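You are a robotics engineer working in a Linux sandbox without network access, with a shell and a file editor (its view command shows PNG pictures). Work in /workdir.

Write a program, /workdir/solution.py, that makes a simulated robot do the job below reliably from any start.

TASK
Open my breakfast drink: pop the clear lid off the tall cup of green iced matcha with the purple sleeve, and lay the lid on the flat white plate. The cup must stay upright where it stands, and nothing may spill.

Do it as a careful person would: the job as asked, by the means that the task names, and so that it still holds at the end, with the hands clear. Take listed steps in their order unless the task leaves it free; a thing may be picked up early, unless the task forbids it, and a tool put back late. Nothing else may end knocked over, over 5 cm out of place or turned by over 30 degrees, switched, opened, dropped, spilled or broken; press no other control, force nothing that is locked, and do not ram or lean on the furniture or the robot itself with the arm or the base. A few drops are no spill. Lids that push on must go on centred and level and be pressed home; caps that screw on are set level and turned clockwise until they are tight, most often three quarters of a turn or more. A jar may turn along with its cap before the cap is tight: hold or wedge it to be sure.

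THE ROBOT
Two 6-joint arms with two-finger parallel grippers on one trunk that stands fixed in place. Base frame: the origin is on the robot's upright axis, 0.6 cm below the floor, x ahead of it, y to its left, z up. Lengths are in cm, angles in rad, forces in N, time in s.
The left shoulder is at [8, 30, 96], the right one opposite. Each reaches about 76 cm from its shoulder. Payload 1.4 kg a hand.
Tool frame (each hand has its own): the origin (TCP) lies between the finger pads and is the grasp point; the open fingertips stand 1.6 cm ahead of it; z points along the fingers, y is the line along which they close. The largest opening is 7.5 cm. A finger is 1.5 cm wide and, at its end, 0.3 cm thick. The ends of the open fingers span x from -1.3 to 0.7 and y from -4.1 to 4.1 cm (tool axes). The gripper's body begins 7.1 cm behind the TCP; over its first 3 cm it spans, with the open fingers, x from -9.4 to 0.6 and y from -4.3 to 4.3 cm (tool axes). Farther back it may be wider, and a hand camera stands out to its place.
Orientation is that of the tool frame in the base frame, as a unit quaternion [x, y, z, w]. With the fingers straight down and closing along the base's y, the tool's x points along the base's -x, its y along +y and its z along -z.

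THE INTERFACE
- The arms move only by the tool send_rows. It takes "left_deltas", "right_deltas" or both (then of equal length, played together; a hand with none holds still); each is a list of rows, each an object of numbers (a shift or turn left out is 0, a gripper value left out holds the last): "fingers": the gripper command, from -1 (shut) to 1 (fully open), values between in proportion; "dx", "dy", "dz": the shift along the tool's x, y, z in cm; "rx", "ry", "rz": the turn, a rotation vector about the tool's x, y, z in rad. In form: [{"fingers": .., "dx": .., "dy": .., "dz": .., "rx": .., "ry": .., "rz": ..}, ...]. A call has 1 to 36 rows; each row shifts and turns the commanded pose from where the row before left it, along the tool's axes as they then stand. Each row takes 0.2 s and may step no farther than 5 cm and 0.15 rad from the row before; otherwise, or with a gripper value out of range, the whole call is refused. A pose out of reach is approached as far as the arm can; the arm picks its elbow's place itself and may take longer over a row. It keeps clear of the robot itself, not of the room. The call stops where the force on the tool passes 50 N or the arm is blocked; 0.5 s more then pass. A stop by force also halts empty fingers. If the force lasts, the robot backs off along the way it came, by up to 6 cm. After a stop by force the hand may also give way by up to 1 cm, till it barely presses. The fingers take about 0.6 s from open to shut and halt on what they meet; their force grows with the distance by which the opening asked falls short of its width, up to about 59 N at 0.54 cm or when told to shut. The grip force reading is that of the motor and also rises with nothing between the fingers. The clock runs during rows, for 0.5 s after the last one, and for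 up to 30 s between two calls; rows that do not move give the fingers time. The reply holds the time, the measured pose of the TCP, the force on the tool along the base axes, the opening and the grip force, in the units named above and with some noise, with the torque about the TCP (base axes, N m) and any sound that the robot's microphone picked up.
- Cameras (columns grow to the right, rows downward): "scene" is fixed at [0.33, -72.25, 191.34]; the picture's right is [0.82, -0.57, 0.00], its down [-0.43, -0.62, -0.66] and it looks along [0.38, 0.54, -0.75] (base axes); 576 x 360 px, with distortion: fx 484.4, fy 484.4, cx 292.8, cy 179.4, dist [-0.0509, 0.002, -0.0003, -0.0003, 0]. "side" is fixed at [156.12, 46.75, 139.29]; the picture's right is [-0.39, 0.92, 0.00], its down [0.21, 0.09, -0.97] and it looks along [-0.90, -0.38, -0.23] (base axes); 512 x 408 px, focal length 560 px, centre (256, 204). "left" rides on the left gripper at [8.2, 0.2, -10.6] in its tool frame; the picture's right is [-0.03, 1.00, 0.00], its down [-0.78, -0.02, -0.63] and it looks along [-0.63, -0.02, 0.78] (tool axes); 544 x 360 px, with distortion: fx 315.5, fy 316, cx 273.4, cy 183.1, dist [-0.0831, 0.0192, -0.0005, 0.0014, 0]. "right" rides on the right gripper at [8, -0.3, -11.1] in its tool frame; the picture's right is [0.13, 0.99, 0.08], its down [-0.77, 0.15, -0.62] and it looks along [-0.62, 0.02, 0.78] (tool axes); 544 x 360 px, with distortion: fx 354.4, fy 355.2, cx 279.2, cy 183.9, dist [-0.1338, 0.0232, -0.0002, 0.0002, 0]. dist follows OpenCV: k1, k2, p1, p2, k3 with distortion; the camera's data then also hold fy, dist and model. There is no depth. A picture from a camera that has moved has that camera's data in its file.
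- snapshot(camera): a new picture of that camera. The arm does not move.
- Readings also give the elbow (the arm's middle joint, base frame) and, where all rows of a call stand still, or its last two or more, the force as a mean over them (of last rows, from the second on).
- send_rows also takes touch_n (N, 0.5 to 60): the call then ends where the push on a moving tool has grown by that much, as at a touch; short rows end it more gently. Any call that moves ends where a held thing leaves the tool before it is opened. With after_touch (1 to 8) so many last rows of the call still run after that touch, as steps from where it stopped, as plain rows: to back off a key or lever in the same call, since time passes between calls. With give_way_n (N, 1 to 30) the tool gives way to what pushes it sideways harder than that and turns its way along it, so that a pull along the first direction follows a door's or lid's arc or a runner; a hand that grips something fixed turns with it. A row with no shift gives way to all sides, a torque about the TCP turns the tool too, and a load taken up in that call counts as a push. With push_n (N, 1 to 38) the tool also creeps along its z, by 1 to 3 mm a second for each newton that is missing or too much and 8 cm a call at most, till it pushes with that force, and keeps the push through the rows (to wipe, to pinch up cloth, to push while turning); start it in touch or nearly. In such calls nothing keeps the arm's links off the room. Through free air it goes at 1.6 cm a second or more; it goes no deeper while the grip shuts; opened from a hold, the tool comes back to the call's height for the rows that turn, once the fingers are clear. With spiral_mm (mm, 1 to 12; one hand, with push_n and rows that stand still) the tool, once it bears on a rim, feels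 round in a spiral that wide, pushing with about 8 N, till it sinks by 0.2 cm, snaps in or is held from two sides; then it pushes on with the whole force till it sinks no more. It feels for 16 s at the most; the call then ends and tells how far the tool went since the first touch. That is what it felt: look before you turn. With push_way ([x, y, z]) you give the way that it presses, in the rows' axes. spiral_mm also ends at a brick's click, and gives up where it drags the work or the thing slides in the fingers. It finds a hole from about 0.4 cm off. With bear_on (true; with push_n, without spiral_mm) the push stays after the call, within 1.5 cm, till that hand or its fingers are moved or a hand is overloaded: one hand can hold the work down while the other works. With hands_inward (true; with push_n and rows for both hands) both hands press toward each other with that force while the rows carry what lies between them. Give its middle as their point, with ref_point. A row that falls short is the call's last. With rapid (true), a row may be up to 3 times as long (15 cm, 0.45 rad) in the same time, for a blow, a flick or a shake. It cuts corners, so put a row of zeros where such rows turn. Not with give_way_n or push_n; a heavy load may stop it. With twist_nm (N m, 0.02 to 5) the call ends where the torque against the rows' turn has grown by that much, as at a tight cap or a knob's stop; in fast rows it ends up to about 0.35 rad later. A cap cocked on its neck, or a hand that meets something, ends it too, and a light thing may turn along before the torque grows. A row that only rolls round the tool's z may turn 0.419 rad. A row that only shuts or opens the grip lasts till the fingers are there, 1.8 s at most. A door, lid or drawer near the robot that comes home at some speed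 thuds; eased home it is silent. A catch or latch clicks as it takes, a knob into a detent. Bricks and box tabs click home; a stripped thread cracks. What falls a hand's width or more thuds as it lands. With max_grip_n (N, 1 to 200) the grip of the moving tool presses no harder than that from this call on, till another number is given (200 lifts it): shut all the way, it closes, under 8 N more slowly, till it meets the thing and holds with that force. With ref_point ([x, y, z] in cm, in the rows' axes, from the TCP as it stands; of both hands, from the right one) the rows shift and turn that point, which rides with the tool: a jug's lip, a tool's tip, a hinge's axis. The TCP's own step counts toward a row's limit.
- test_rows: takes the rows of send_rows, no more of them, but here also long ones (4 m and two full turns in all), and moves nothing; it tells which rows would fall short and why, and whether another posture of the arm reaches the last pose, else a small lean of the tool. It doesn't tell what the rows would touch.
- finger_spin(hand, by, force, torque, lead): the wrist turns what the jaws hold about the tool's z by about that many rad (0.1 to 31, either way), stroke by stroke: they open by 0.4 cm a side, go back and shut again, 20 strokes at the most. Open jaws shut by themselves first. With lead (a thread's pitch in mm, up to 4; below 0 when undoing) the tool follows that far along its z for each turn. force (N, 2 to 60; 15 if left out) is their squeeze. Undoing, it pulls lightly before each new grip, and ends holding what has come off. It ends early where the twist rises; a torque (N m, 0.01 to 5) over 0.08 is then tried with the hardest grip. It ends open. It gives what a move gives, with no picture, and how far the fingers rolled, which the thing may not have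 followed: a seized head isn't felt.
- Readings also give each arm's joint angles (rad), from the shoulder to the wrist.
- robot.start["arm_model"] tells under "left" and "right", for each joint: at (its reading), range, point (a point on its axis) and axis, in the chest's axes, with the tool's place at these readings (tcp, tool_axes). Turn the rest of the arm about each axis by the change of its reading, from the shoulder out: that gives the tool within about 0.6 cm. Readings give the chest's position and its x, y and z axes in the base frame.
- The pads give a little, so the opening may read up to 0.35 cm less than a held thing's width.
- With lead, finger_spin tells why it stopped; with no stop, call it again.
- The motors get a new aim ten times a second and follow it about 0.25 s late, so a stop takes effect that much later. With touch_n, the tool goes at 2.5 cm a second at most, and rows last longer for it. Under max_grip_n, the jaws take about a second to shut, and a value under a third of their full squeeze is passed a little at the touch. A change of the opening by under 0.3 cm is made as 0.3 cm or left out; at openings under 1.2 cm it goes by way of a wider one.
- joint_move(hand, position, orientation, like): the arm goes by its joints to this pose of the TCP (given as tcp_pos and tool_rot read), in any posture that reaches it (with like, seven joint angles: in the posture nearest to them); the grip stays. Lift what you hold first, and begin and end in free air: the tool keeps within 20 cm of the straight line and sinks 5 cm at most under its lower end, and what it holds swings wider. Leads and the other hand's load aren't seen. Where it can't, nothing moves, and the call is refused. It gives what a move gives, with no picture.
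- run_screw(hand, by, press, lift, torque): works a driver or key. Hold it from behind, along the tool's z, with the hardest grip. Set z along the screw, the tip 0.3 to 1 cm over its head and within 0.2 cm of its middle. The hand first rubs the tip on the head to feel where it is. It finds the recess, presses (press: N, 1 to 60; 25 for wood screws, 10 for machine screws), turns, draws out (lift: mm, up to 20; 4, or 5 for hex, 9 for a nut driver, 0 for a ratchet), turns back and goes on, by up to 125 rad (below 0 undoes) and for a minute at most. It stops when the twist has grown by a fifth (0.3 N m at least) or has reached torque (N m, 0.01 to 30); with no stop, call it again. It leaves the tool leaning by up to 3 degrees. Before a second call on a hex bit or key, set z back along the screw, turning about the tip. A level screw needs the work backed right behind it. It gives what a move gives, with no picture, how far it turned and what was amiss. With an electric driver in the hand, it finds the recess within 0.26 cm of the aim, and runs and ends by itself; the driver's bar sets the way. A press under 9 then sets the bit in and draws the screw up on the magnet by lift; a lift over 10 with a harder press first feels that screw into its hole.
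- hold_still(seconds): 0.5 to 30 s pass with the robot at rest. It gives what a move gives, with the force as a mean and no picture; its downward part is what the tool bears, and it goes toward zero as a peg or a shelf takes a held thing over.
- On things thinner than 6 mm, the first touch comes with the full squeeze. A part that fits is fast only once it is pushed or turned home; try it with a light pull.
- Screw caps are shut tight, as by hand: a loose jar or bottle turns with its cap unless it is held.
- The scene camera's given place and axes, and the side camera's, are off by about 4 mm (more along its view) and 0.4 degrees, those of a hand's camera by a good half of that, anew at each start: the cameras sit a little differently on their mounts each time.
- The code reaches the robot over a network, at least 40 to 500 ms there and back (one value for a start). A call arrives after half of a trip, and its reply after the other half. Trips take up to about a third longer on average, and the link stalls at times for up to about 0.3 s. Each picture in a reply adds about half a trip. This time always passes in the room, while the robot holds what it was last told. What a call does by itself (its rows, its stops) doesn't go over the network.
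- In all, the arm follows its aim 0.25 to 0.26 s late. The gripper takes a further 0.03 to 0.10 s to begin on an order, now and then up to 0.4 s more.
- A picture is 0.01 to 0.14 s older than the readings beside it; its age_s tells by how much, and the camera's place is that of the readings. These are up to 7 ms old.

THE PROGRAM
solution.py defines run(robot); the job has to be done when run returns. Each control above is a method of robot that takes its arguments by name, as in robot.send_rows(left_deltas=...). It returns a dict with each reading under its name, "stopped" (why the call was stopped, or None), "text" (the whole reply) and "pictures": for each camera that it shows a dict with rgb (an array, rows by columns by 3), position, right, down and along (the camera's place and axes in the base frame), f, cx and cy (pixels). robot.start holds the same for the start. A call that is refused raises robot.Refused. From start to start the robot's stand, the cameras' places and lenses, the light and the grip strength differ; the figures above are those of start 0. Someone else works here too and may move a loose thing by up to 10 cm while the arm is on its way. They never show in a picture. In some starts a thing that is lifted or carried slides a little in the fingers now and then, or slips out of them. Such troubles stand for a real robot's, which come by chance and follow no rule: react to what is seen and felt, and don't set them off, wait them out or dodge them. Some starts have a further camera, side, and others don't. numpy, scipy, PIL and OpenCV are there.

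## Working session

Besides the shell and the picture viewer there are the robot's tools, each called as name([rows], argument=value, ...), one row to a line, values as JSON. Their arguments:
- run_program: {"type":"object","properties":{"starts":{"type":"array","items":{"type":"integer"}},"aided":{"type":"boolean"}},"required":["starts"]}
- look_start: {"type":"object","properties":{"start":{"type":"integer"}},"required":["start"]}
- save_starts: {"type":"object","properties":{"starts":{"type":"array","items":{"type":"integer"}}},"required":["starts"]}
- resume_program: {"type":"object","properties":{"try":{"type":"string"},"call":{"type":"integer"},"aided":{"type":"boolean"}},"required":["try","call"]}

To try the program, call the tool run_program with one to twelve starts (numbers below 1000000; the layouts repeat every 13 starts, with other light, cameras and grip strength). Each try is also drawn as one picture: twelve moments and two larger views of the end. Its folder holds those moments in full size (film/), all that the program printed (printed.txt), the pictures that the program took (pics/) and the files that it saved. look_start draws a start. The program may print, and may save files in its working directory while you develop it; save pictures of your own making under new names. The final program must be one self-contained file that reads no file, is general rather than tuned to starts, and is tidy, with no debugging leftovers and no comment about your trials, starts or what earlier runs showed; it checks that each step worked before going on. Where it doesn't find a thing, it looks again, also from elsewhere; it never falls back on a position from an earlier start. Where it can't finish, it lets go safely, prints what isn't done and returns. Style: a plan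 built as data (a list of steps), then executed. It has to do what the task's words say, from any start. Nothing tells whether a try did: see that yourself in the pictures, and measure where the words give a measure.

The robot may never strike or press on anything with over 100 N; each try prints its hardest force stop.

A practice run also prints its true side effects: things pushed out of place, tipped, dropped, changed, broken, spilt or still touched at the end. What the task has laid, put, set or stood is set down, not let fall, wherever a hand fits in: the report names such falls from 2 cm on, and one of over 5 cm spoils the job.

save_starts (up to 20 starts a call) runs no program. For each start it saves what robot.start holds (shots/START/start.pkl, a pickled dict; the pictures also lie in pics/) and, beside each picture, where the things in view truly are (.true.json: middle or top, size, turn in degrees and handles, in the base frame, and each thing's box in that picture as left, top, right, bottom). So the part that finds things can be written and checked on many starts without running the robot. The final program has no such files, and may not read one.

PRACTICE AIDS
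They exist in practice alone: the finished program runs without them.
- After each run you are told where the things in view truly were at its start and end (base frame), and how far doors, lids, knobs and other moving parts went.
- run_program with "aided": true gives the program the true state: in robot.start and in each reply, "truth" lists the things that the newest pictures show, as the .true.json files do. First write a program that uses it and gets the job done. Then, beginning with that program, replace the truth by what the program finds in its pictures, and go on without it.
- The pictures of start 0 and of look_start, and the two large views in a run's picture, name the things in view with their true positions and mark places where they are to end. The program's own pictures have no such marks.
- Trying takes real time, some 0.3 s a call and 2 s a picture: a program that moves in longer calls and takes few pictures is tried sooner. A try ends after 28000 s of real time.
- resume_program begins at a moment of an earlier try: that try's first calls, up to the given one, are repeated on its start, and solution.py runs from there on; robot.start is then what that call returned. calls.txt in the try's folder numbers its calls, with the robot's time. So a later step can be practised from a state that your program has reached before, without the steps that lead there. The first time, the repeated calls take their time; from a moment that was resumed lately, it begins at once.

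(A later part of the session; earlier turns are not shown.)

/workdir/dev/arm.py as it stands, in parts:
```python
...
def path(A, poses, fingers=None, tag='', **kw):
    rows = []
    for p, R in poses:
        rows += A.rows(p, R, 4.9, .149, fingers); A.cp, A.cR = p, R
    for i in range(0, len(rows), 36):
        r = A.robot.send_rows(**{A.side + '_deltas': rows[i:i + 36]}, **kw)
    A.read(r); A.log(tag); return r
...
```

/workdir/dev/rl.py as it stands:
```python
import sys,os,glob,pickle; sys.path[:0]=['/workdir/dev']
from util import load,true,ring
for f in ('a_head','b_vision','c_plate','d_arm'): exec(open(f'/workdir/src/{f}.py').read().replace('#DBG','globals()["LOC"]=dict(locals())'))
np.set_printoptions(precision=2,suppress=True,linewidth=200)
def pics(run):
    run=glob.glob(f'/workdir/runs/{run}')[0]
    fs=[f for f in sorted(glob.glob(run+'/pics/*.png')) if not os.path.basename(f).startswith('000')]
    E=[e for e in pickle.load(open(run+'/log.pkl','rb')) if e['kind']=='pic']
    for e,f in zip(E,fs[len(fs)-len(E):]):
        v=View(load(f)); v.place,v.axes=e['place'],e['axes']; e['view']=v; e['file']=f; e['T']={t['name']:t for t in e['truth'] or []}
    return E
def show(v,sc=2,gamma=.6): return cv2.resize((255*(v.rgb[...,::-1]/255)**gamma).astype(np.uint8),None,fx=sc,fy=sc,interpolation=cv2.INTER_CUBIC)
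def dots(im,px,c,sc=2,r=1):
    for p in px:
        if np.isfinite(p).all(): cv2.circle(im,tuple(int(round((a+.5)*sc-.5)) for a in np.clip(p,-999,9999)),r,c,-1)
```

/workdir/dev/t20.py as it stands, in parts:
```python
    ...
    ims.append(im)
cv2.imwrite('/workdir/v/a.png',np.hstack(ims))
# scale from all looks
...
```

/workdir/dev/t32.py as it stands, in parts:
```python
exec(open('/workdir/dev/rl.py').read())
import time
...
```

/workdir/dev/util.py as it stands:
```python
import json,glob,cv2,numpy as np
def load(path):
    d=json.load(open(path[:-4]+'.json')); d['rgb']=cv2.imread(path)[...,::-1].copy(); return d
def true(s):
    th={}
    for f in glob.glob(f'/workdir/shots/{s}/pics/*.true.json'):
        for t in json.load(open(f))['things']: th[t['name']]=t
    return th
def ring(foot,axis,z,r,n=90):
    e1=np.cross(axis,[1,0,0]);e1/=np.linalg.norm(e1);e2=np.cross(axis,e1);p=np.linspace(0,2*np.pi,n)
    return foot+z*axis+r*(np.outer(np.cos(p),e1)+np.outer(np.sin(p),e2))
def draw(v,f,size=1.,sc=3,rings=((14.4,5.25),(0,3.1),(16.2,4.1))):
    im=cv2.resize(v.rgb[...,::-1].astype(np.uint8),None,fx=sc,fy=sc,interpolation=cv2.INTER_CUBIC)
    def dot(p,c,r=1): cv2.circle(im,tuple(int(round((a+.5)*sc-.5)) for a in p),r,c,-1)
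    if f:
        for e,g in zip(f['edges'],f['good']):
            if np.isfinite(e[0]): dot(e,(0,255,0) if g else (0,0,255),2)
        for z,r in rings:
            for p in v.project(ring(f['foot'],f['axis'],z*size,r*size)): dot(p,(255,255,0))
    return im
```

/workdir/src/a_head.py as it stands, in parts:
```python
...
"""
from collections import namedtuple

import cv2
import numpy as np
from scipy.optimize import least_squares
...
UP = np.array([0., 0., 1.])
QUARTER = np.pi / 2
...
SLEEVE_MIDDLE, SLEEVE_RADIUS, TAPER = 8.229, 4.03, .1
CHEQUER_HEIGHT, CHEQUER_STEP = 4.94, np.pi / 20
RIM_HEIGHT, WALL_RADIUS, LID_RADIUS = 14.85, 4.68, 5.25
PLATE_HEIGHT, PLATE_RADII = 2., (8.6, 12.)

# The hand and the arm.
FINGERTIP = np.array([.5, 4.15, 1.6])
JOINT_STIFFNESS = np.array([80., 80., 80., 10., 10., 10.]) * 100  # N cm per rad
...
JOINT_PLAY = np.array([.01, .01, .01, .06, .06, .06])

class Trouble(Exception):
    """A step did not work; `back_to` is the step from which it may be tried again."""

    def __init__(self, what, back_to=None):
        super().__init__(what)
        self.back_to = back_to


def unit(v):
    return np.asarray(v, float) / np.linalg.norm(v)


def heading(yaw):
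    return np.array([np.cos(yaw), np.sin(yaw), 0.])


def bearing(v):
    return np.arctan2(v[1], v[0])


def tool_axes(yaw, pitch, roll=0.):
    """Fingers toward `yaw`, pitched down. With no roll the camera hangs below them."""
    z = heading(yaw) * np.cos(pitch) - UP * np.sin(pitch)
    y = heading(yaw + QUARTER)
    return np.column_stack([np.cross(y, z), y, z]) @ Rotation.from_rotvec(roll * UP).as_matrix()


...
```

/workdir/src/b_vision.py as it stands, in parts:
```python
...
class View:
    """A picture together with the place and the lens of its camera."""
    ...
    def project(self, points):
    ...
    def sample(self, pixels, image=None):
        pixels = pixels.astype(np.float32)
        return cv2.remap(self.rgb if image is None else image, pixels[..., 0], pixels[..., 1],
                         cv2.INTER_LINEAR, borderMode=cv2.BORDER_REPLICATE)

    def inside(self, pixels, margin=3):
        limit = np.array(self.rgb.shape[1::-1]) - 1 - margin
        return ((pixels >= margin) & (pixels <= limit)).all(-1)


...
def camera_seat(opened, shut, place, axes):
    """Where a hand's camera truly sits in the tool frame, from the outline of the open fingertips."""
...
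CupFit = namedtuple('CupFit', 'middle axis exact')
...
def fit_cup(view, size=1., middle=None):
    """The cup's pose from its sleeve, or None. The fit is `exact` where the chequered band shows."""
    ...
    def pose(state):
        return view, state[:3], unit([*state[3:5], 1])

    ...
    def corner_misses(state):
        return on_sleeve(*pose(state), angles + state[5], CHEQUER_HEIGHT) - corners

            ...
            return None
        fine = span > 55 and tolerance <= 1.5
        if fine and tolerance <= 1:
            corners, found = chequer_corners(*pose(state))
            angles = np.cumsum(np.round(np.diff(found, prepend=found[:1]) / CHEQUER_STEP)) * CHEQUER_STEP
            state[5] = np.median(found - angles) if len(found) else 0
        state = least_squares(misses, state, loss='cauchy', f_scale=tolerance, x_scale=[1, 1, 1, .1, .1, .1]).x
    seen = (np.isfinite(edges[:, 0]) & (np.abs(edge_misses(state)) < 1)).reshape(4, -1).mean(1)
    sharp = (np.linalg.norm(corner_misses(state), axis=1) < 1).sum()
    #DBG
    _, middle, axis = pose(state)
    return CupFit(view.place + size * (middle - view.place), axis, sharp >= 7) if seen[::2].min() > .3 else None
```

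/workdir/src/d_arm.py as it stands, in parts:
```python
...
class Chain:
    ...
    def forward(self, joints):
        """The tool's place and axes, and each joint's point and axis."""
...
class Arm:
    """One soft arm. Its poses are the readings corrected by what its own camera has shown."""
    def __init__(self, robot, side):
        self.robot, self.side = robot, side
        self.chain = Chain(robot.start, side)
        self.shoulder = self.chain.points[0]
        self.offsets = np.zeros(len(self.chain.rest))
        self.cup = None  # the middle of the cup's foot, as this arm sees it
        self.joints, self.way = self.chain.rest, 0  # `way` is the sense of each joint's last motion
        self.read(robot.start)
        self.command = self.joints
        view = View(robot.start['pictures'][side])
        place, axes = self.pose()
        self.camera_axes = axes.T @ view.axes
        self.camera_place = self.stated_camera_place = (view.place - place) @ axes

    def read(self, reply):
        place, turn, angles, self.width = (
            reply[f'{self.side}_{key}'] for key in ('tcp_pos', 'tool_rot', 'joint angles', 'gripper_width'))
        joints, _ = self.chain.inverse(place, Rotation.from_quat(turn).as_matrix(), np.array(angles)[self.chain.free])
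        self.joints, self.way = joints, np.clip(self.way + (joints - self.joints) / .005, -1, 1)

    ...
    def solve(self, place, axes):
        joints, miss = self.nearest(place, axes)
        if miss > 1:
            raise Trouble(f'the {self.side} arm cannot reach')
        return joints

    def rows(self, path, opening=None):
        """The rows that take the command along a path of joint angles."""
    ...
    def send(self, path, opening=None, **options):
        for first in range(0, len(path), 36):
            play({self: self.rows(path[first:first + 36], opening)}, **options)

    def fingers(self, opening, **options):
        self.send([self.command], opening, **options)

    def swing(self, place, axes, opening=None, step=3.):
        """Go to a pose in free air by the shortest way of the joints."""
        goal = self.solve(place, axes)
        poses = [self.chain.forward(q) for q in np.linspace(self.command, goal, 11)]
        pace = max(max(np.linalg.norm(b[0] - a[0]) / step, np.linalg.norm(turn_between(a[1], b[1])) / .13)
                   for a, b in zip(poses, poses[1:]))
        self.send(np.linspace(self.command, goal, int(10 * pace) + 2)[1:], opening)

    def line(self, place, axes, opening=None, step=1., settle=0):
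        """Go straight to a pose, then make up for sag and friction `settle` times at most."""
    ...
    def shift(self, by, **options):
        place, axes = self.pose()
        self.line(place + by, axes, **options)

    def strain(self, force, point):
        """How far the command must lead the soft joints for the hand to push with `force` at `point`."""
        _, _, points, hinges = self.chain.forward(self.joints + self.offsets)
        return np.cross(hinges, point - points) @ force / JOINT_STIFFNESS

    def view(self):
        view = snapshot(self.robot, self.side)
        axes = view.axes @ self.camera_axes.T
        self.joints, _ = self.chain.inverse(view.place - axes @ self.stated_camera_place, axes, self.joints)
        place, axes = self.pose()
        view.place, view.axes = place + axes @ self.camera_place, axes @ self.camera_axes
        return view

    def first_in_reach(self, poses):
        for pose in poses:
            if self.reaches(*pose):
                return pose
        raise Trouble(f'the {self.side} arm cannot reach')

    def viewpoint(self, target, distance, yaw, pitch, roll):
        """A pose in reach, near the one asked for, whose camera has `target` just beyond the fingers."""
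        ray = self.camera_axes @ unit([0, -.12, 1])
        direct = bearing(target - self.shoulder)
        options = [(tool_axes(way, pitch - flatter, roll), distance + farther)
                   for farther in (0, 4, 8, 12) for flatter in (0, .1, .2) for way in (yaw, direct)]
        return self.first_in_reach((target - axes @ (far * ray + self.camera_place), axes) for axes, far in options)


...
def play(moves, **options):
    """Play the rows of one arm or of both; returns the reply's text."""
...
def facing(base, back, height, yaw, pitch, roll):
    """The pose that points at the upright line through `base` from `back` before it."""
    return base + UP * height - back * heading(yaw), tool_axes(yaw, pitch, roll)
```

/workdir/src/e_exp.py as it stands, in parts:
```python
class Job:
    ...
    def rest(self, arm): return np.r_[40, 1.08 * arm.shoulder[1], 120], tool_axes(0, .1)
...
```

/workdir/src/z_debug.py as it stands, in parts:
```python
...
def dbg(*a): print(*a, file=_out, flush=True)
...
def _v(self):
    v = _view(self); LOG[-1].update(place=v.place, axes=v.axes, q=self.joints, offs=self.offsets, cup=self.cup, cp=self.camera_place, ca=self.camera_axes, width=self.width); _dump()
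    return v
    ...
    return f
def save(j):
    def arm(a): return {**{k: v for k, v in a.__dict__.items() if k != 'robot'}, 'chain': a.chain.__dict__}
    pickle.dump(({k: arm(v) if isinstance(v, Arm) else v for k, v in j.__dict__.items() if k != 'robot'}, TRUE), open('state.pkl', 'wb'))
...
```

```bash
cd /workdir; cat > dev/t31.py <<'E'
exec(open('/workdir/dev/rl.py').read())
ims=[]
where,cols,sc=sys.argv[1],int(sys.argv[2]),float(sys.argv[3])
for run in sys.argv[4:]:
    for i,e in enumerate(pics(run)):
        if any(w in e['where'] for w in where.split(',')):
            im=cv2.resize(e['view'].rgb[...,::-1].astype(np.uint8),(int(544*sc),int(360*sc)),interpolation=cv2.INTER_AREA)
            cv2.putText(im,f"{run}:{i}",(2,12),0,.45,(0,255,255));ims.append(im)
while len(ims)%cols: ims.append(ims[0]*0)
cv2.imwrite('/workdir/v/a.png',np.vstack([np.hstack(ims[i:i+cols]) for i in range(0,len(ims),cols)]))
E
python3 dev/t31.py lay 4 .7 017_start2 017_start4 017_start9
```

```text
(no output)
```

View /workdir/v/a.png

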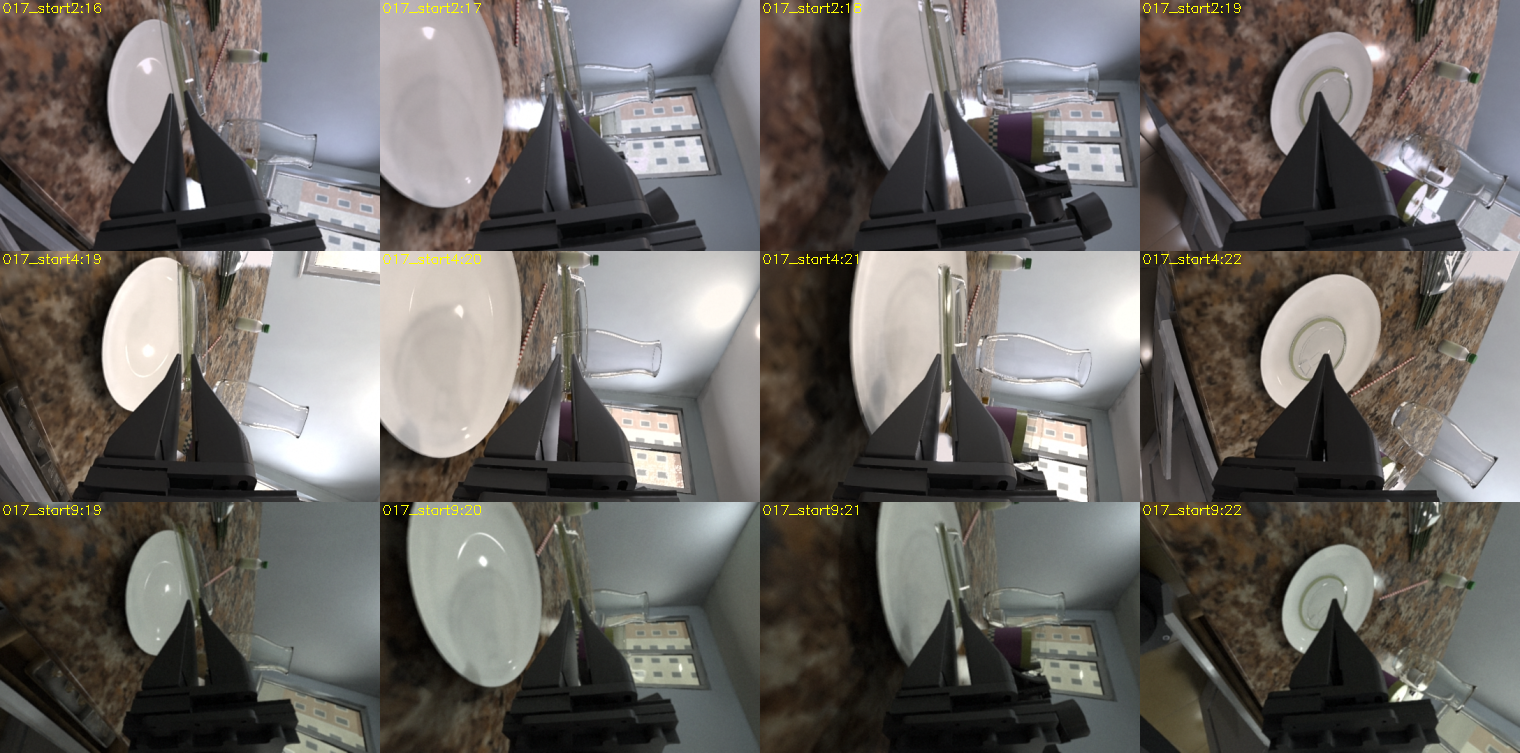

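```bash
cd /workdir; cat > src/c_plate.py <<'E'
Circle = namedtuple('Circle', 'score centre radius')
CELL = .25
KERNEL = np.mgrid[-52:53, -52:53] * CELL
KERNEL_RADII = np.hypot(*KERNEL) + 1e-6


def top_view(view, around, reach):
    """The level plane through `around` as the camera sees it: points, log colours, and what is in view."""
    steps = np.arange(-reach, reach, CELL)
    points = around + np.stack([*np.meshgrid(steps, steps), np.zeros((len(steps),) * 2)], -1)
    pixels = view.project(points)
    return points, cv2.GaussianBlur(np.log(view.sample(pixels) + 8), (0, 0), .8), view.inside(pixels)


def ring_mean(image, radius, width=CELL, weights=1):
    ring = np.exp(-((KERNEL_RADII - radius) / width) ** 2)
    return cv2.filter2D(image.astype(np.float32), -1, weights * ring / ring.sum(), borderType=cv2.BORDER_CONSTANT)


def best_circle(score, points, radius):
    return Circle(score.max(), points.reshape(-1, 3)[score.argmax()], radius)


def fit_plate(view, around, reach):
    """The plain, bright disc of a plate's size that lies within `reach` of `around`, or None."""
    points, colours, seen = top_view(view, around + PLATE_HEIGHT * UP, reach + PLATE_RADII[1])
    slopes = np.gradient(colours.min(2))
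    steep = np.hypot(*slopes)
    plain = (cv2.blur(steep, (5, 5)) < .03) & seen
    radii = np.arange(PLATE_RADII[0] - 1.5, PLATE_RADII[1], CELL)
    scores = np.array([sum(ring_mean(slope * seen / (steep + .08), radius, weights=-way / KERNEL_RADII)
                           for slope, way in zip(slopes, KERNEL))
                       * np.sqrt(np.abs(ring_mean(plain, radius - 2.5, 1))) for radius in radii])
    bowls = cv2.dilate(scores[radii < PLATE_RADII[0]].max(0), np.ones((25, 25)))
    plate = max((best_circle(score * (score > bowls), points - PLATE_HEIGHT * UP, radius)
                 for score, radius in zip(scores, radii)), key=lambda circle: circle.score)
    #DBG
    return plate if plate.score > .33 else None


def fit_lid(view, around, reach):
    """The green seal of a lid that lies within `reach` of `around`, or None."""
    points, colours, seen = top_view(view, around + SEAL_HEIGHT * UP, reach + LID_RADIUS)
    green = colours[..., 1] - colours[..., 2]
    ridge = np.clip((green - cv2.GaussianBlur(green, (0, 0), 3)) / .03, -1, 1) * seen
    lid = max((best_circle(ring_mean(ridge, radius), points - SEAL_HEIGHT * UP, radius)
               for radius in LID_RADIUS + np.arange(-.75, .3, CELL)), key=lambda circle: circle.score)
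    #DBG
    return lid if lid.score > .4 else None


E
sed -i 's/^PLATE_HEIGHT, PLATE_RADII = 2., (8.6, 12.)/PLATE_HEIGHT, PLATE_RADII, SEAL_HEIGHT = 2., (9., 12.), 1.2/' src/a_head.py
cat > dev/t32.py <<'E'
exec(open('/workdir/dev/rl.py').read())
import time
for s in map(int,sys.argv[1:]):
    T=true(s); P=T['side plate']; C=T['iced matcha cup']; foot=np.r_[C['centre'][:2],C['foot_top_z'][0]]
    for cam in ('scene','side'):
        f=f'/workdir/shots/{s}/pics/000_{cam}.png'
        if not os.path.exists(f): continue
        v=View(load(f)); LOC={}; c=fit_cup(v); print(s,cam,c and (c.middle-SLEEVE_MIDDLE*UP-foot).round(0),np.round(LOC.get('seen',0),1),end=' ')
        b=fit_plate(v,foot,50); b=LOC['plate']
        o=fit_plate(v,foot+[0,-45,0],25); o=LOC['plate']
        print(f'{b.score:.2f}',(b.centre-P['centre'])[:2].round(0),b.radius,f'o {o.score:.2f}',end=' | ')
    print()
for run in sorted(glob.glob('/workdir/runs/017_start*')):
    T={}
    for i,e in enumerate(pics(os.path.basename(run))):
        T.update(e['T'])
        if e['cam']=='left' and e['where'].startswith(('survey','lay')):
            P=T['side plate'];want=e['cup']+(np.array(P['centre'])-T['iced matcha cup']['centre'])*[1,1,0]
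            fit_plate(e['view'],want,14);b=LOC['plate'];fit_lid(e['view'],want,14);l=LOC['lid']
            print(os.path.basename(run),i,e['where'],f'{b.score:.2f}',(b.centre-want)[:2].round(1),round(b.radius-P['size'][0]/2,1),f'lid {l.score:.2f} {l.radius}',(l.centre-b.centre)[:2])
E
python3 dev/t32.py $(seq 0 19)
```

```text
0 scene [-1. -0.  1.] [1.  0.3 0.7 0.2] 0.81 [-1. -0.] 10.0 o 0.09 | 0 side [ 1. -0. -0.] [1.  0.8 0.9 0.6] 0.78 [ 1. -0.] 10.0 o 0.13 | 
1 scene [-0.  0.  1.] [1.  0.1 0.7 0.1] 0.76 [0. 1.] 10.0 o 0.18 | 1 side [0. 0. 0.] [0.9 0.8 0.9 0.5] 0.74 [0. 0.] 9.75 o 0.08 | 
2 scene [ 2. -0. -2.] [1.  0.5 0.7 0.4] 0.76 [-0. -1.] 9.25 o 0.09 | 2 side [-1. -1. -1.] [1.  0.7 0.9 0.5] 0.75 [-0.  0.] 9.5 o 0.09 | 
3 scene [-1.  1.  0.] [1.  0.1 0.6 0.1] 0.77 [-1.  1.] 10.25 o 0.17 | 3 side [1. 1. 1.] [1.  0.8 0.9 0.5] 0.37 [0. 0.] 10.0 o 0.06 | 
4 scene [-2. -1.  3.] [1.  0.3 0.7 0.2] 0.80 [0. 1.] 11.0 o 0.09 | 4 side [-1. -1.  1.] [1.  0.8 0.8 0.7] 0.41 [1. 0.] 11.0 o 0.33 | 
5 scene [-2. -0.  1.] [1.  0.4 0.7 0.3] 0.78 [-0.  1.] 10.5 o 0.11 | 5 side [-1. -1.  1.] [0.9 0.8 0.8 0.7] 0.48 [0. 2.] 10.75 o 0.20 | 
6 scene [ 1.  1. -1.] [1.  0.5 0.8 0.4] 0.77 [1. 1.] 9.75 o 0.08 | 6 side [-1. -1. -0.] [1.  0.8 0.9 0.5] 0.78 [-0. -0.] 9.75 o 0.08 | 
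7 scene [ 1.  1. -2.] [1.  0.3 0.7 0.2] 0.79 [-0. -0.] 9.75 o 0.16 | 7 side [-2. -2. -2.] [1.  0.7 0.9 0.4] 0.68 [-0. -0.] 9.5 o 0.08 | 
8 scene [1. 0. 0.] [1.  0.5 0.8 0.2] 0.20 [-16.  -8.] 11.75 o 0.30 | 8 side [-0.  1.  1.] [0.9 0.8 0.9 0.7] 0.49 [-1. -1.] 10.5 o 0.19 | 
9 scene [-2. -1.  2.] [1.  0.  0.7 0. ] 0.79 [-1. -0.] 10.25 o 0.16 | 9 side [3. 2. 1.] [1.  0.8 0.8 0.7] 0.81 [0. 0.] 10.25 o 0.29 | 
10 scene [-1.  0.  1.] [1.  0.2 0.7 0. ] 0.76 [-0.  0.] 10.0 o 0.11 | 10 side [1. 1. 1.] [1.  0.8 0.9 0.6] 0.47 [-1. -1.] 10.0 o 0.11 | 
11 scene [-0.  1. -0.] [1.  0.3 0.7 0.2] 0.76 [-0.  1.] 9.75 o 0.09 | 11 side [ 1. -0. -0.] [1.  0.8 0.9 0.5] 0.74 [ 1. -0.] 9.5 o 0.06 | 
12 scene [-2. -0.  2.] [1.  0.5 0.8 0.4] 0.76 [0. 1.] 10.25 o 0.10 | 12 side [1. 1. 1.] [1.  0.8 0.8 0.4] 0.76 [-1. -1.] 10.25 o 0.09 | 
13 scene [ 1.  1. -2.] [1.  0.4 0.7 0.4] 0.75 [-0. -0.] 10.0 o 0.15 | 13 side [-0. -0. -0.] [1.  0.8 0.9 0.5] 0.75 [-0.  0.] 10.25 o 0.11 | 
14 scene [ 1.  2. -1.] [1.  0.3 0.7 0.3] 0.77 [-0.  1.] 10.0 o 0.10 | 14 side [-1. -1. -0.] [1.  0.7 0.9 0.3] 0.58 [-1. -0.] 9.75 o 0.10 | 
15 scene [ 2. -4. -4.] [1.  0.2 0.7 0.2] 0.80 [ 0. -0.] 9.25 o 0.32 | 15 side [-1. -1. -0.] [1.  0.9 0.9 0.6] 0.78 [-1. -0.] 9.5 o 0.05 | 
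16 scene [ 0. -1.  1.] [1.  0.4 0.7 0.3] 0.78 [ 1. -0.] 10.25 o 0.13 | 16 side [2. 1. 1.] [1.  0.8 0.9 0.5] 0.51 [-0. -0.] 10.0 o 0.10 | 
17 scene [-0. -2.  1.] [1.  0.2 0.8 0.6] 0.58 [-0. -1.] 11.0 o 0.06 | 17 side [-1. -1.  0.] [0.6 0.8 0.9 0.8] 0.30 [ 0. -0.] 11.25 o 0.16 | 
18 scene [-2. -1.  1.] [1.  0.6 0.8 0.5] 0.73 [-0. -0.] 10.5 o 0.11 | 18 side [1. 0. 0.] [1.  0.8 0.9 0.5] 0.54 [ 0. -0.] 10.5 o 0.10 | 
19 scene [ 1. -3. -2.] [1.  0.5 0.7 0.5] 0.49 [ 0. -0.] 9.25 o 0.29 | 19 side [-0. -0.  0.] [1.  0.7 0.9 0.5] 0.78 [-0. -0.] 9.5 o 0.08 | 
017_start2 7 survey 0.45 [-0.8  1. ] -0.3 lid 0.39 5.0 [-11.25   8.5 ]
017_start2 16 lay 0.32 [-0.5  1.5] -0.3 lid 0.34 4.5 [10.75 -2.25]
017_start2 17 lay 0.09 [ 2.2 -7.5] 1.7 lid 0.31 4.5 [ 0.25 -4.25]
017_start2 18 lay 0.13 [  1.2 -12.8] 1.2 lid 0.24 4.5 [-5.5 -2.5]
017_start2 19 lay 0.43 [-0.5  1.5] -0.3 lid 0.60 4.5 [ 0.25 -0.5 ]
017_start4 7 survey 0.58 [0.  0.5] -0.2 lid 0.36 5.5 [17.5  1.5]
017_start4 19 lay 0.12 [-1.  -8.5] -0.7 lid 0.36 4.5 [12.25 12.25]
017_start4 20 lay 0.36 [0.  0.2] -0.2 lid 0.35 5.5 [ 13.  -13.5]
017_start4 21 lay 0.14 [  4.  -16.2] -0.9 lid 0.27 4.5 [3.5  6.25]
017_start4 22 lay 0.58 [0.  0.8] -0.2 lid 0.72 4.75 [-1.25 -0.25]
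017_start7 7 survey 0.55 [-0.2  0.8] -0.1 lid 0.45 4.5 [-11.75  11.5 ]
017_start9 7 survey 0.52 [-0.2  0.5] -0.2 lid 0.39 4.5 [14.75  2.25]
017_start9 19 lay 0.12 [-6.5  5. ] 1.6 lid 0.35 4.5 [ -6.5 -11.5]
017_start9 20 lay 0.57 [0.2 0.2] 0.1 lid 0.28 4.5 [ -9.   -13.75]
017_start9 21 lay 0.19 [ 0.  -0.2] 0.1 lid 0.30 5.5 [ -2.5 -17.5]
017_start9 22 lay 0.45 [0.  0.8] 0.1 lid 0.67 4.75 [-1.75  0.5 ]
```

```bash
cd /workdir; python3 - <<'E'
import re
p='src/c_plate.py'; s=open(p).read()
a=s.index('def best_circle'); 
s=s[:a]+'''def best_circle(scores, radii, points, reach):
    near = np.linalg.norm(points - points.mean((0, 1)), axis=2) < reach
    k, row, column = np.unravel_index(np.argmax(scores * near), np.shape(scores))
    return Circle(scores[k][row, column], points[row, column], radii[k])


def fit_plate(view, around, reach, radius=None):
    """The plain, bright disc of a plate's size that lies within `reach` of `around`, or None."""
    points, colours, seen = top_view(view, around + PLATE_HEIGHT * UP, reach + PLATE_RADII[1])
    slopes = np.gradient(colours.min(2))
    steep = np.hypot(*slopes)
    plain = (cv2.blur(steep, (5, 5)) < .03) & seen
    radii = radius + CELL * np.arange(-2, 3) if radius else np.arange(PLATE_RADII[0] - 1.5, PLATE_RADII[1], CELL)
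    scores = np.array([sum(ring_mean(slope * seen / (steep + .08), r, weights=-way / KERNEL_RADII)
                           for slope, way in zip(slopes, KERNEL))
                       * np.sqrt(np.abs(ring_mean(plain, r - 2.5, 1))) for r in radii])
    if not radius:
        bowls = cv2.dilate(scores[radii < PLATE_RADII[0]].max(0), np.ones((25, 25)))
        scores *= scores > bowls
    plate = best_circle(scores, radii, points - PLATE_HEIGHT * UP, reach)
    #DBG
    return plate if plate.score > (.25 if radius else .35) else None


def fit_lid(view, around, reach):
    """The green seal of a lid that lies within `reach` of `around`, or None."""
    points, colours, seen = top_view(view, around + SEAL_HEIGHT * UP, reach + LID_RADIUS + 2)
    green = colours[..., 1] - colours[..., 2]
    ridge = np.clip((green - cv2.GaussianBlur(green, (0, 0), 3)) / .03, -1, 1) * seen
    radii = LID_RADIUS - CELL * np.arange(4)
    lid = best_circle([ring_mean(ridge, r) for r in radii], radii, points - SEAL_HEIGHT * UP, reach)
    #DBG
    return lid if lid.score > .4 else None


'''
open(p,'w').write(s)

p='src/b_vision.py'; s=open(p).read()
s=s.replace('''    sharp = (np.linalg.norm(corner_misses(state), axis=1) < 1).sum()
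    #DBG
    _, middle, axis = pose(state)
    return CupFit(view.place + size * (middle - view.place), axis, sharp >= 7) if seen[::2].min() > .3 else None
''','''    exact = (np.linalg.norm(corner_misses(state), axis=1) < 1).sum() >= 7
    #DBG
    if seen[::2].min() < (.3 if exact else .5):
        return None
    _, middle, axis = pose(state)
    return CupFit(view.place + size * (middle - view.place), axis, exact)
''')
open(p,'w').write(s)

p='src/a_head.py'; s=open(p).read()
a=s.index('class Trouble'); b=s.index('def unit')
s=s[:a]+'''class Trouble(Exception):
    """A step did not work."""


'''+s[b:]
s=s.replace("from collections import namedtuple\n","from collections import namedtuple\nfrom functools import partial\nfrom itertools import chain\n")
s=s.replace("RIM_HEIGHT, WALL_RADIUS, LID_RADIUS = 14.85, 4.68, 5.25","RIM_HEIGHT, DOME_RADIUS, LID_RADIUS = 14.9, 4.87, 5.25")
s=s.replace("FINGERTIP = np","RAISED = 120.\nFINGERTIP = np")
open(p,'w').write(s)

p='src/d_arm.py'; s=open(p).read()
s=s.replace("        self.cup = None  # the middle of the cup's foot, as this arm sees it\n","")
s=s.replace('''    def strain(self''','''    def nudge(self, by):
        """Move the command by a little, wherever the hand is stuck."""
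        place, axes = self.pose()
        self.send([self.command + self.solve(place + by, axes) - self.joints])

    def strain(self''')
s=s.replace('''    def viewpoint(self, target, distance, yaw, pitch, roll):
        """A pose in reach, near the one asked for, whose camera has `target` just beyond the fingers."""
        ray = self.camera_axes @ unit([0, -.12, 1])''','''    def viewpoint(self, target, distance, yaw, pitch, roll, spot=(0, -.12)):
        """A pose in reach, near the one asked for, whose camera has `target` at `spot` in its picture."""
        ray = self.camera_axes @ unit([*spot, 1])''')
open(p,'w').write(s)
E
cat > src/e_job.py <<'E'
# ---------------------------------------------------------------- the job

class Job:
    """The steps of the job and what they have found out so far."""

    def __init__(self, robot):
        self.left, self.right = Arm(robot, 'left'), Arm(robot, 'right')
        self.overviews = [View(picture) for camera, picture in robot.start['pictures'].items()
                          if camera not in ('left', 'right')]
        self.cup = self.plate = None  # `cup` is the middle of its foot
        self.size, self.size_doubt = 1., .025
        self.at_work = []  # the arms whose fingers are at a thing
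        self.lid_is_off = False

    @property
    def peel_yaw(self):
        return bearing(self.cup - self.left.shoulder) - .1

    @property
    def hold_yaw(self):
        return self.peel_yaw + 1.5

    @property
    def lay_yaw(self):
        return bearing(self.plate.centre - self.left.shoulder)

    def raise_arms(self):
        for arm in (self.left, self.right):
            arm.shift(UP * max(0, arm.shoulder[2] + 7 - arm.pose()[0][2]), step=4)
            for yaw, pitch in ((0, .1), (.5, -.2), (0, 1.)):
                arm.swing(*arm.raised(yaw, pitch, 0), opening=7.5)
                opened = arm.view()
                arm.fingers(0)
                seat = camera_seat(opened, arm.view(), arm.camera_place, arm.camera_axes)
                if seat is not None:
                    arm.camera_place = seat
                    break

    def look_around(self, arm):
        for yaw in (0, .5, -.5, 1):
            arm.swing(*arm.raised(yaw, .6, QUARTER))
            yield arm.view()
        arm.swing(*arm.raised(0, .1, 0))

    def find_cup(self):
        for arm in (self.right, self.left):
            arm.swing(*arm.raised(0, .1, 0), opening=0)
        for view in chain(self.overviews if self.cup is None else [], *map(self.look_around, (self.left, self.right))):
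            fit = fit_cup(view, self.size)
            if fit and np.linalg.norm(fit.middle - self.left.shoulder) < 95:
                self.cup = fit.middle - SLEEVE_MIDDLE * self.size * UP
                return
        raise Trouble('the cup with the purple sleeve is nowhere to be seen')

    def look_at_cup(self, arm, yaw, height, distance, pitch, roll):
        """The arm's joints, and the sleeve's middle and axis as its camera sees them, in the tool's axes."""
        for nearer, aside in ((0, 0), (1, .15), (3, -.15)):
            arm.swing(*arm.viewpoint(self.cup + height * UP, distance - nearer, yaw + aside, pitch, roll))
            view, axes = arm.view(), arm.pose()[1]
            fit = fit_cup(view)
            if fit and fit.exact:
                return arm.joints, (fit.middle - view.place) @ axes, fit.axis @ axes
            if not fit:
                break
            self.cup = fit.middle - SLEEVE_MIDDLE * UP
        raise Trouble(f'the {arm.side} hand gets no clear view of the cup')

    def sight_cup(self, arm):
        """Look at the cup with the wrist in several rolls, to learn its place and the joints' offsets."""
        def misses(x):
            offsets, middle, size = x[:6], x[6:9], x[9]
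            out = [offsets / JOINT_PLAY, [(size - self.size) / self.size_doubt]]
            for joints, seen_middle, seen_axis in looks:
                place, axes = arm.chain.forward(joints + offsets)[:2]
                out += [(place + axes @ (arm.camera_place + size * seen_middle) - middle) / .25,
                        (axes @ seen_axis)[:2] / .008]
            return np.concatenate(out)

        first, level, sideways = (16, 32, .3, -QUARTER), (11, 29, .7, 0), (13, 29, .3, QUARTER)
        yaw, stations = ((self.peel_yaw, (first, level, sideways)) if arm is self.left
                         else (self.hold_yaw - .4, (first, sideways, level)))
        looks = []
        for station in stations:
            looks.append(self.look_at_cup(arm, yaw, *station))
            best = least_squares(misses, np.r_[arm.offsets, self.cup, self.size])
            arm.offsets, self.cup = best.x[:6], best.x[6:9] - SLEEVE_MIDDLE * best.x[9] * UP
        note(f'size {best.x[9]:.3f} res {np.abs(best.fun[7:]).max():.1f}')
        if np.abs(best.fun[7:]).max() > 3:
            arm.offsets = 0 * arm.offsets
            raise Trouble('the views of the cup do not agree')
        self.size, self.size_doubt = best.x[9], .012

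    def look_at_plate(self, plate):
        """Where the left hand's camera finds a plate that was seen before, or None."""
        arm = self.left
        yaw = bearing(plate.centre - arm.shoulder) + .3
        arm.swing(*arm.viewpoint(plate.centre, 38, yaw, .4, QUARTER, spot=(-.4, -.1)), step=2)
        view = arm.view()
        return view, fit_plate(view, plate.centre, 14, plate.radius)

    def find_plate(self):
        for view in chain(self.overviews, self.look_around(self.left)):
            guess = fit_plate(view, self.cup, 55)
            if guess and np.linalg.norm(guess.centre - self.left.shoulder) < 80:
                plate = self.look_at_plate(guess)[1]
                if plate:
                    self.plate = plate
                    return
        raise Trouble('the flat white plate is nowhere to be seen')

    def track_cup(self, arm):
        """Update the cup's place from close by; returns its axis and how far it has moved."""
        view, rise = arm.view(), SLEEVE_MIDDLE * self.size
        for guess in (self.cup + rise * UP, None):
            fit = fit_cup(view, self.size, guess)
            if fit and fit.exact:
                before, self.cup = self.cup, fit.middle - rise * fit.axis
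                return fit.axis, np.linalg.norm(self.cup - before)
        raise Trouble(f'the {arm.side} hand has lost sight of the cup')

    def hold_cup(self):
        """The cup is wider than the hand opens, so the fingertips take it short of its middle."""
        arm, yaw, pitch = self.right, self.hold_yaw, .35
        height = 1.8 - (tool_axes(yaw, pitch) @ arm.camera_place)[2]
        arm.swing(*facing(self.cup, 13, 9, yaw, pitch, 0), opening=7.5)
        self.at_work.append(arm)
        for stage in ((9, 8), (5.5, height), (4.2, height)):
            if self.track_cup(arm)[1] > 2:
                raise Trouble('the cup has moved')
            arm.line(*facing(self.cup, *stage, yaw, pitch, 0), step=.7, settle=2 * (stage[0] < 6))
        back = 2.8 + 7 * (self.size - 1)
        for _ in range(4):
            arm.line(*facing(self.cup, back, height, yaw, pitch, 0), step=.4, settle=1)
            arm.fingers(0, max_grip_n=30)
            note('hold', arm.width)
            if 6.2 <= arm.width <= 7.05:
                arm.view()
                return
            if arm.width < 4.5:
                break
            back += .4 if arm.width > 7.05 else -.4
            arm.fingers(7.5)
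        raise Trouble('the right hand gets no firm hold of the cup')

    def pinch_rim(self):
        """Pinch the lid's narrow flat rim. The jaws' width tells how far up the dome they bite."""
        def rim():
            axis, moved = self.track_cup(arm)
            if moved > 3 or axis[2] < np.cos(.1):
                raise Trouble('the cup has moved')
            return self.cup + RIM_HEIGHT * self.size * axis

        def before_rim(radius):
            return facing(middle, radius + FINGERTIP[2], 0, yaw, 0, QUARTER)

        def tips_radius():
            return (middle - arm.pose()[0]) @ heading(yaw) - FINGERTIP[2]

        arm, yaw = self.left, self.peel_yaw
        middle = self.cup + RIM_HEIGHT * self.size * UP
        arm.swing(*facing(middle, 18, 5, yaw, .2, QUARTER), opening=2.4)
        arm.swing(*before_rim(9.5))
        self.at_work.append(arm)
        middle = rim()
        arm.line(*before_rim(7))
        middle = rim()
        arm.line(*before_rim(6.1), opening=4, step=.5, settle=2)
        aim, near_dome = DOME_RADIUS * self.size + .3, False
        for attempt in range(7):
            if attempt == 0:
                arm.line(*before_rim(aim + .1), step=.3)
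            for _ in range(8):
                miss = tips_radius() - aim
                if abs(miss) < .05:
                    break
                arm.nudge(np.clip(.8 * miss, -.25, .25) * heading(yaw))
            dz = arm.pose()[0][2] - middle[2]; r0 = tips_radius()
            arm.fingers(0, max_grip_n=45)
            middle = rim()
            note(f'[{aim:.2f} {r0:.2f} {tips_radius():.2f} z{dz:.1f} w{arm.width}]')
            if (.5 if near_dome or attempt > 2 else .66) <= arm.width <= .86:
                return
            near_dome = arm.width > .86
            aim = tips_radius() + ((arm.width - .74) / 2.2 if near_dome else -.12 if arm.width > .4 else -.3)
            arm.fingers(3)
        raise Trouble('the left hand gets no firm hold of the rim')

    def pop_lid(self):
        """Pull the rim up a little harder each time, while the other hand pushes the cup down."""
        left, right, way = self.left, self.right, heading(self.peel_yaw)
        pull, push = left.strain(UP, self.cup - 5 * way), right.strain(-UP, self.cup - 3 * way)
        at_ease, level = {arm: arm.command for arm in (left, right)}, left.pose()[0][2]
        right.send([right.command + push])
        rises = []
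        for _ in range(30):
            text = play({left: left.rows([left.command + part * pull for part in (.5, 1)]),
                         right: right.rows([right.command + part * push for part in (.4, .8)])})
            rise = left.pose()[0][2] - level
            rises.append(rise)
            if rise > 2.5 or left.width < .25:
                break
        self.lid_is_off = 'pop' in text
        note('pull', len(rises), self.lid_is_off, np.round(rises[-3:], 1), left.width, right.width)
        right.send(np.linspace(right.command, at_ease[right], 8)[1:])
        if left.width < .25:
            raise Trouble('the rim slipped out of the fingers')
        self.lid_is_off = True
        left.shift(UP * max(0, 8 - rise))

    def carry_lid(self):
        plate = self.look_at_plate(self.plate)[1]
        if plate:
            self.plate = plate
        else:
            self.find_plate()
        for _ in range(3):
            self.left.swing(*self.over_plate(13), step=2)
            plate = fit_plate(self.left.view(), self.plate.centre, 14, self.plate.radius)
            note('w', self.left.width)
            if plate and np.linalg.norm(plate.centre - self.plate.centre) < 1.5:
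                return
            self.plate = self.look_at_plate(plate or self.plate)[1] or self.plate

    def over_plate(self, height):
        """The pose with the fingertips at `height`, on an arc about where the lid's far edge will rest."""
        back = np.sqrt((2 * LID_RADIUS - .3) ** 2 - (min(height, 6.5) - 1) ** 2) - LID_RADIUS + .5
        tips, axes = facing(self.plate.centre, back, height, self.lay_yaw, np.interp(height, (3.6, 7), (.3, .15)), QUARTER)
        return tips - FINGERTIP[2] * axes[:, 2], axes

    def lay_lid(self):
        arm = self.left
        arm.swing(*self.over_plate(10), step=2)
        for height in (7, 5.5, 4.5, 3.7):
            if arm.width < .25:
                raise Trouble('the lid slipped out of the fingers')
            arm.line(*self.over_plate(height), step=.5)
        arm.view()
        self.let_go(arm)

    def let_go(self, arm):
        """Open a hand and draw it back clear."""
        if arm in self.at_work:
            self.at_work.remove(arm)
            back = -heading(bearing(arm.pose()[1][:, 2]))
            over_plate = arm is self.left and self.lid_is_off
            arm.fingers(7.5 if arm is self.right else 1.5 if over_plate else 3)
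            arm.shift(3 * back + 2 * over_plate * UP)
            arm.shift(5 * back + 7 * UP, step=1.5)

    def check_cup(self):
        self.right.fingers(0)
        _, _, axis = self.look_at_cup(self.right, self.hold_yaw - .2, 11, 29, .7, 0)
        if (self.right.pose()[1] @ axis)[2] < np.cos(.15):
            raise Trouble('the cup does not stand upright')

    def check_lid(self):
        view, plate = self.look_at_plate(self.plate)
        self.plate = plate or self.plate
        if not fit_lid(view, self.plate.centre, self.plate.radius - LID_RADIUS + .5):
            raise Trouble('the lid is not on the plate')

    def clear_hands(self):
        """Set down what is carried and take both hands off the things."""
        carrying = self.lid_is_off and self.left in self.at_work and self.left.width > .25
        for action in [self.lay_lid] * carrying + [partial(self.let_go, arm) for arm in (self.left, self.right)]:
            try:
                action()
            except Trouble as trouble:
                print(f'While letting go: {trouble}.')


Step = namedtuple('Step', 'name action fallback')


def make_plan(job):
    """The steps in order. After trouble in one, the hands let go and the plan goes on from its fallback."""
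    return [
        Step('raise the arms', job.raise_arms, 'raise the arms'),
        Step('find the cup', job.find_cup, None),
        Step('sight the cup from the left', partial(job.sight_cup, job.left), 'find the cup'),
        Step('find the plate', job.find_plate, 'find the cup'),
        Step('sight the cup from the right', partial(job.sight_cup, job.right), 'find the cup'),
        Step('hold the cup', job.hold_cup, 'find the cup'),
        Step('pinch the rim', job.pinch_rim, 'find the cup'),
        Step('pop the lid off', job.pop_lid, None),
        Step('carry the lid over the plate', job.carry_lid, 'check the cup'),
        Step('lay the lid on the plate', job.lay_lid, 'check the cup'),
        Step('let go of the cup', partial(job.let_go, job.right), 'check the cup'),
        Step('check the cup', job.check_cup, None),
        Step('check the lid', job.check_lid, None),
    ]


def execute(plan, job, retries=4):
    names, index = [step.name for step in plan], 0
    while index < len(plan):
        step = plan[index]
        try:
            step.action()
            index += 1
        except (Trouble, job.left.robot.Refused) as trouble:
            print(f'Could not {step.name}: {trouble}.')
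            job.clear_hands()
            if not (step.fallback and retries):
                print('Not done: ' + ', '.join(names[index:]) + '.')
                return
            index, retries = names.index(step.fallback), retries - 1
    print('Done: the lid lies on the plate and the cup stands upright.')


def run(robot):
    job = Job(robot)
    execute(make_plan(job), job)
E
python3 - <<'E'
p='/workdir/src/d_arm.py'; s=open(p).read()
s=s.replace('''    def first_in_reach(''','''    def raised(self, yaw, pitch, roll):
        """A pose high over the counter; yaw and roll count outward, so they mirror for the two arms."""
        outward = np.sign(self.shoulder[1])
        place = np.r_[self.shoulder[:2], RAISED] + 34 * heading(outward * (yaw + .07))
        return place, tool_axes(outward * yaw, pitch, outward * roll)

    def first_in_reach(''')
open(p,'w').write(s)
p='/workdir/src/z_debug.py'; s=open(p).read()
s=s.replace("cup=self.cup,","cup=JOB[0].cup,plate=JOB[0].plate and tuple(JOB[0].plate),")
s=s.replace("def save(j):",'''def note(*a): print(*a, end='; '); dbg('NOTE', *a)
JOB = []
_init = Job.__init__
def _i(self, robot): _init(self, robot); JOB.append(self)
Job.__init__ = _i
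_bc = best_circle
def best_circle(*a):
    c = _bc(*a); n = sys._getframe(1).f_code.co_name; dbg('    ', n, c); print(f'{n[4]}{c.score:.2f}', end=' '); return c
def save(j):''')
open(p,'w').write(s)
E
cd src; ./mk e_job.py
```

```text
(no output)
```

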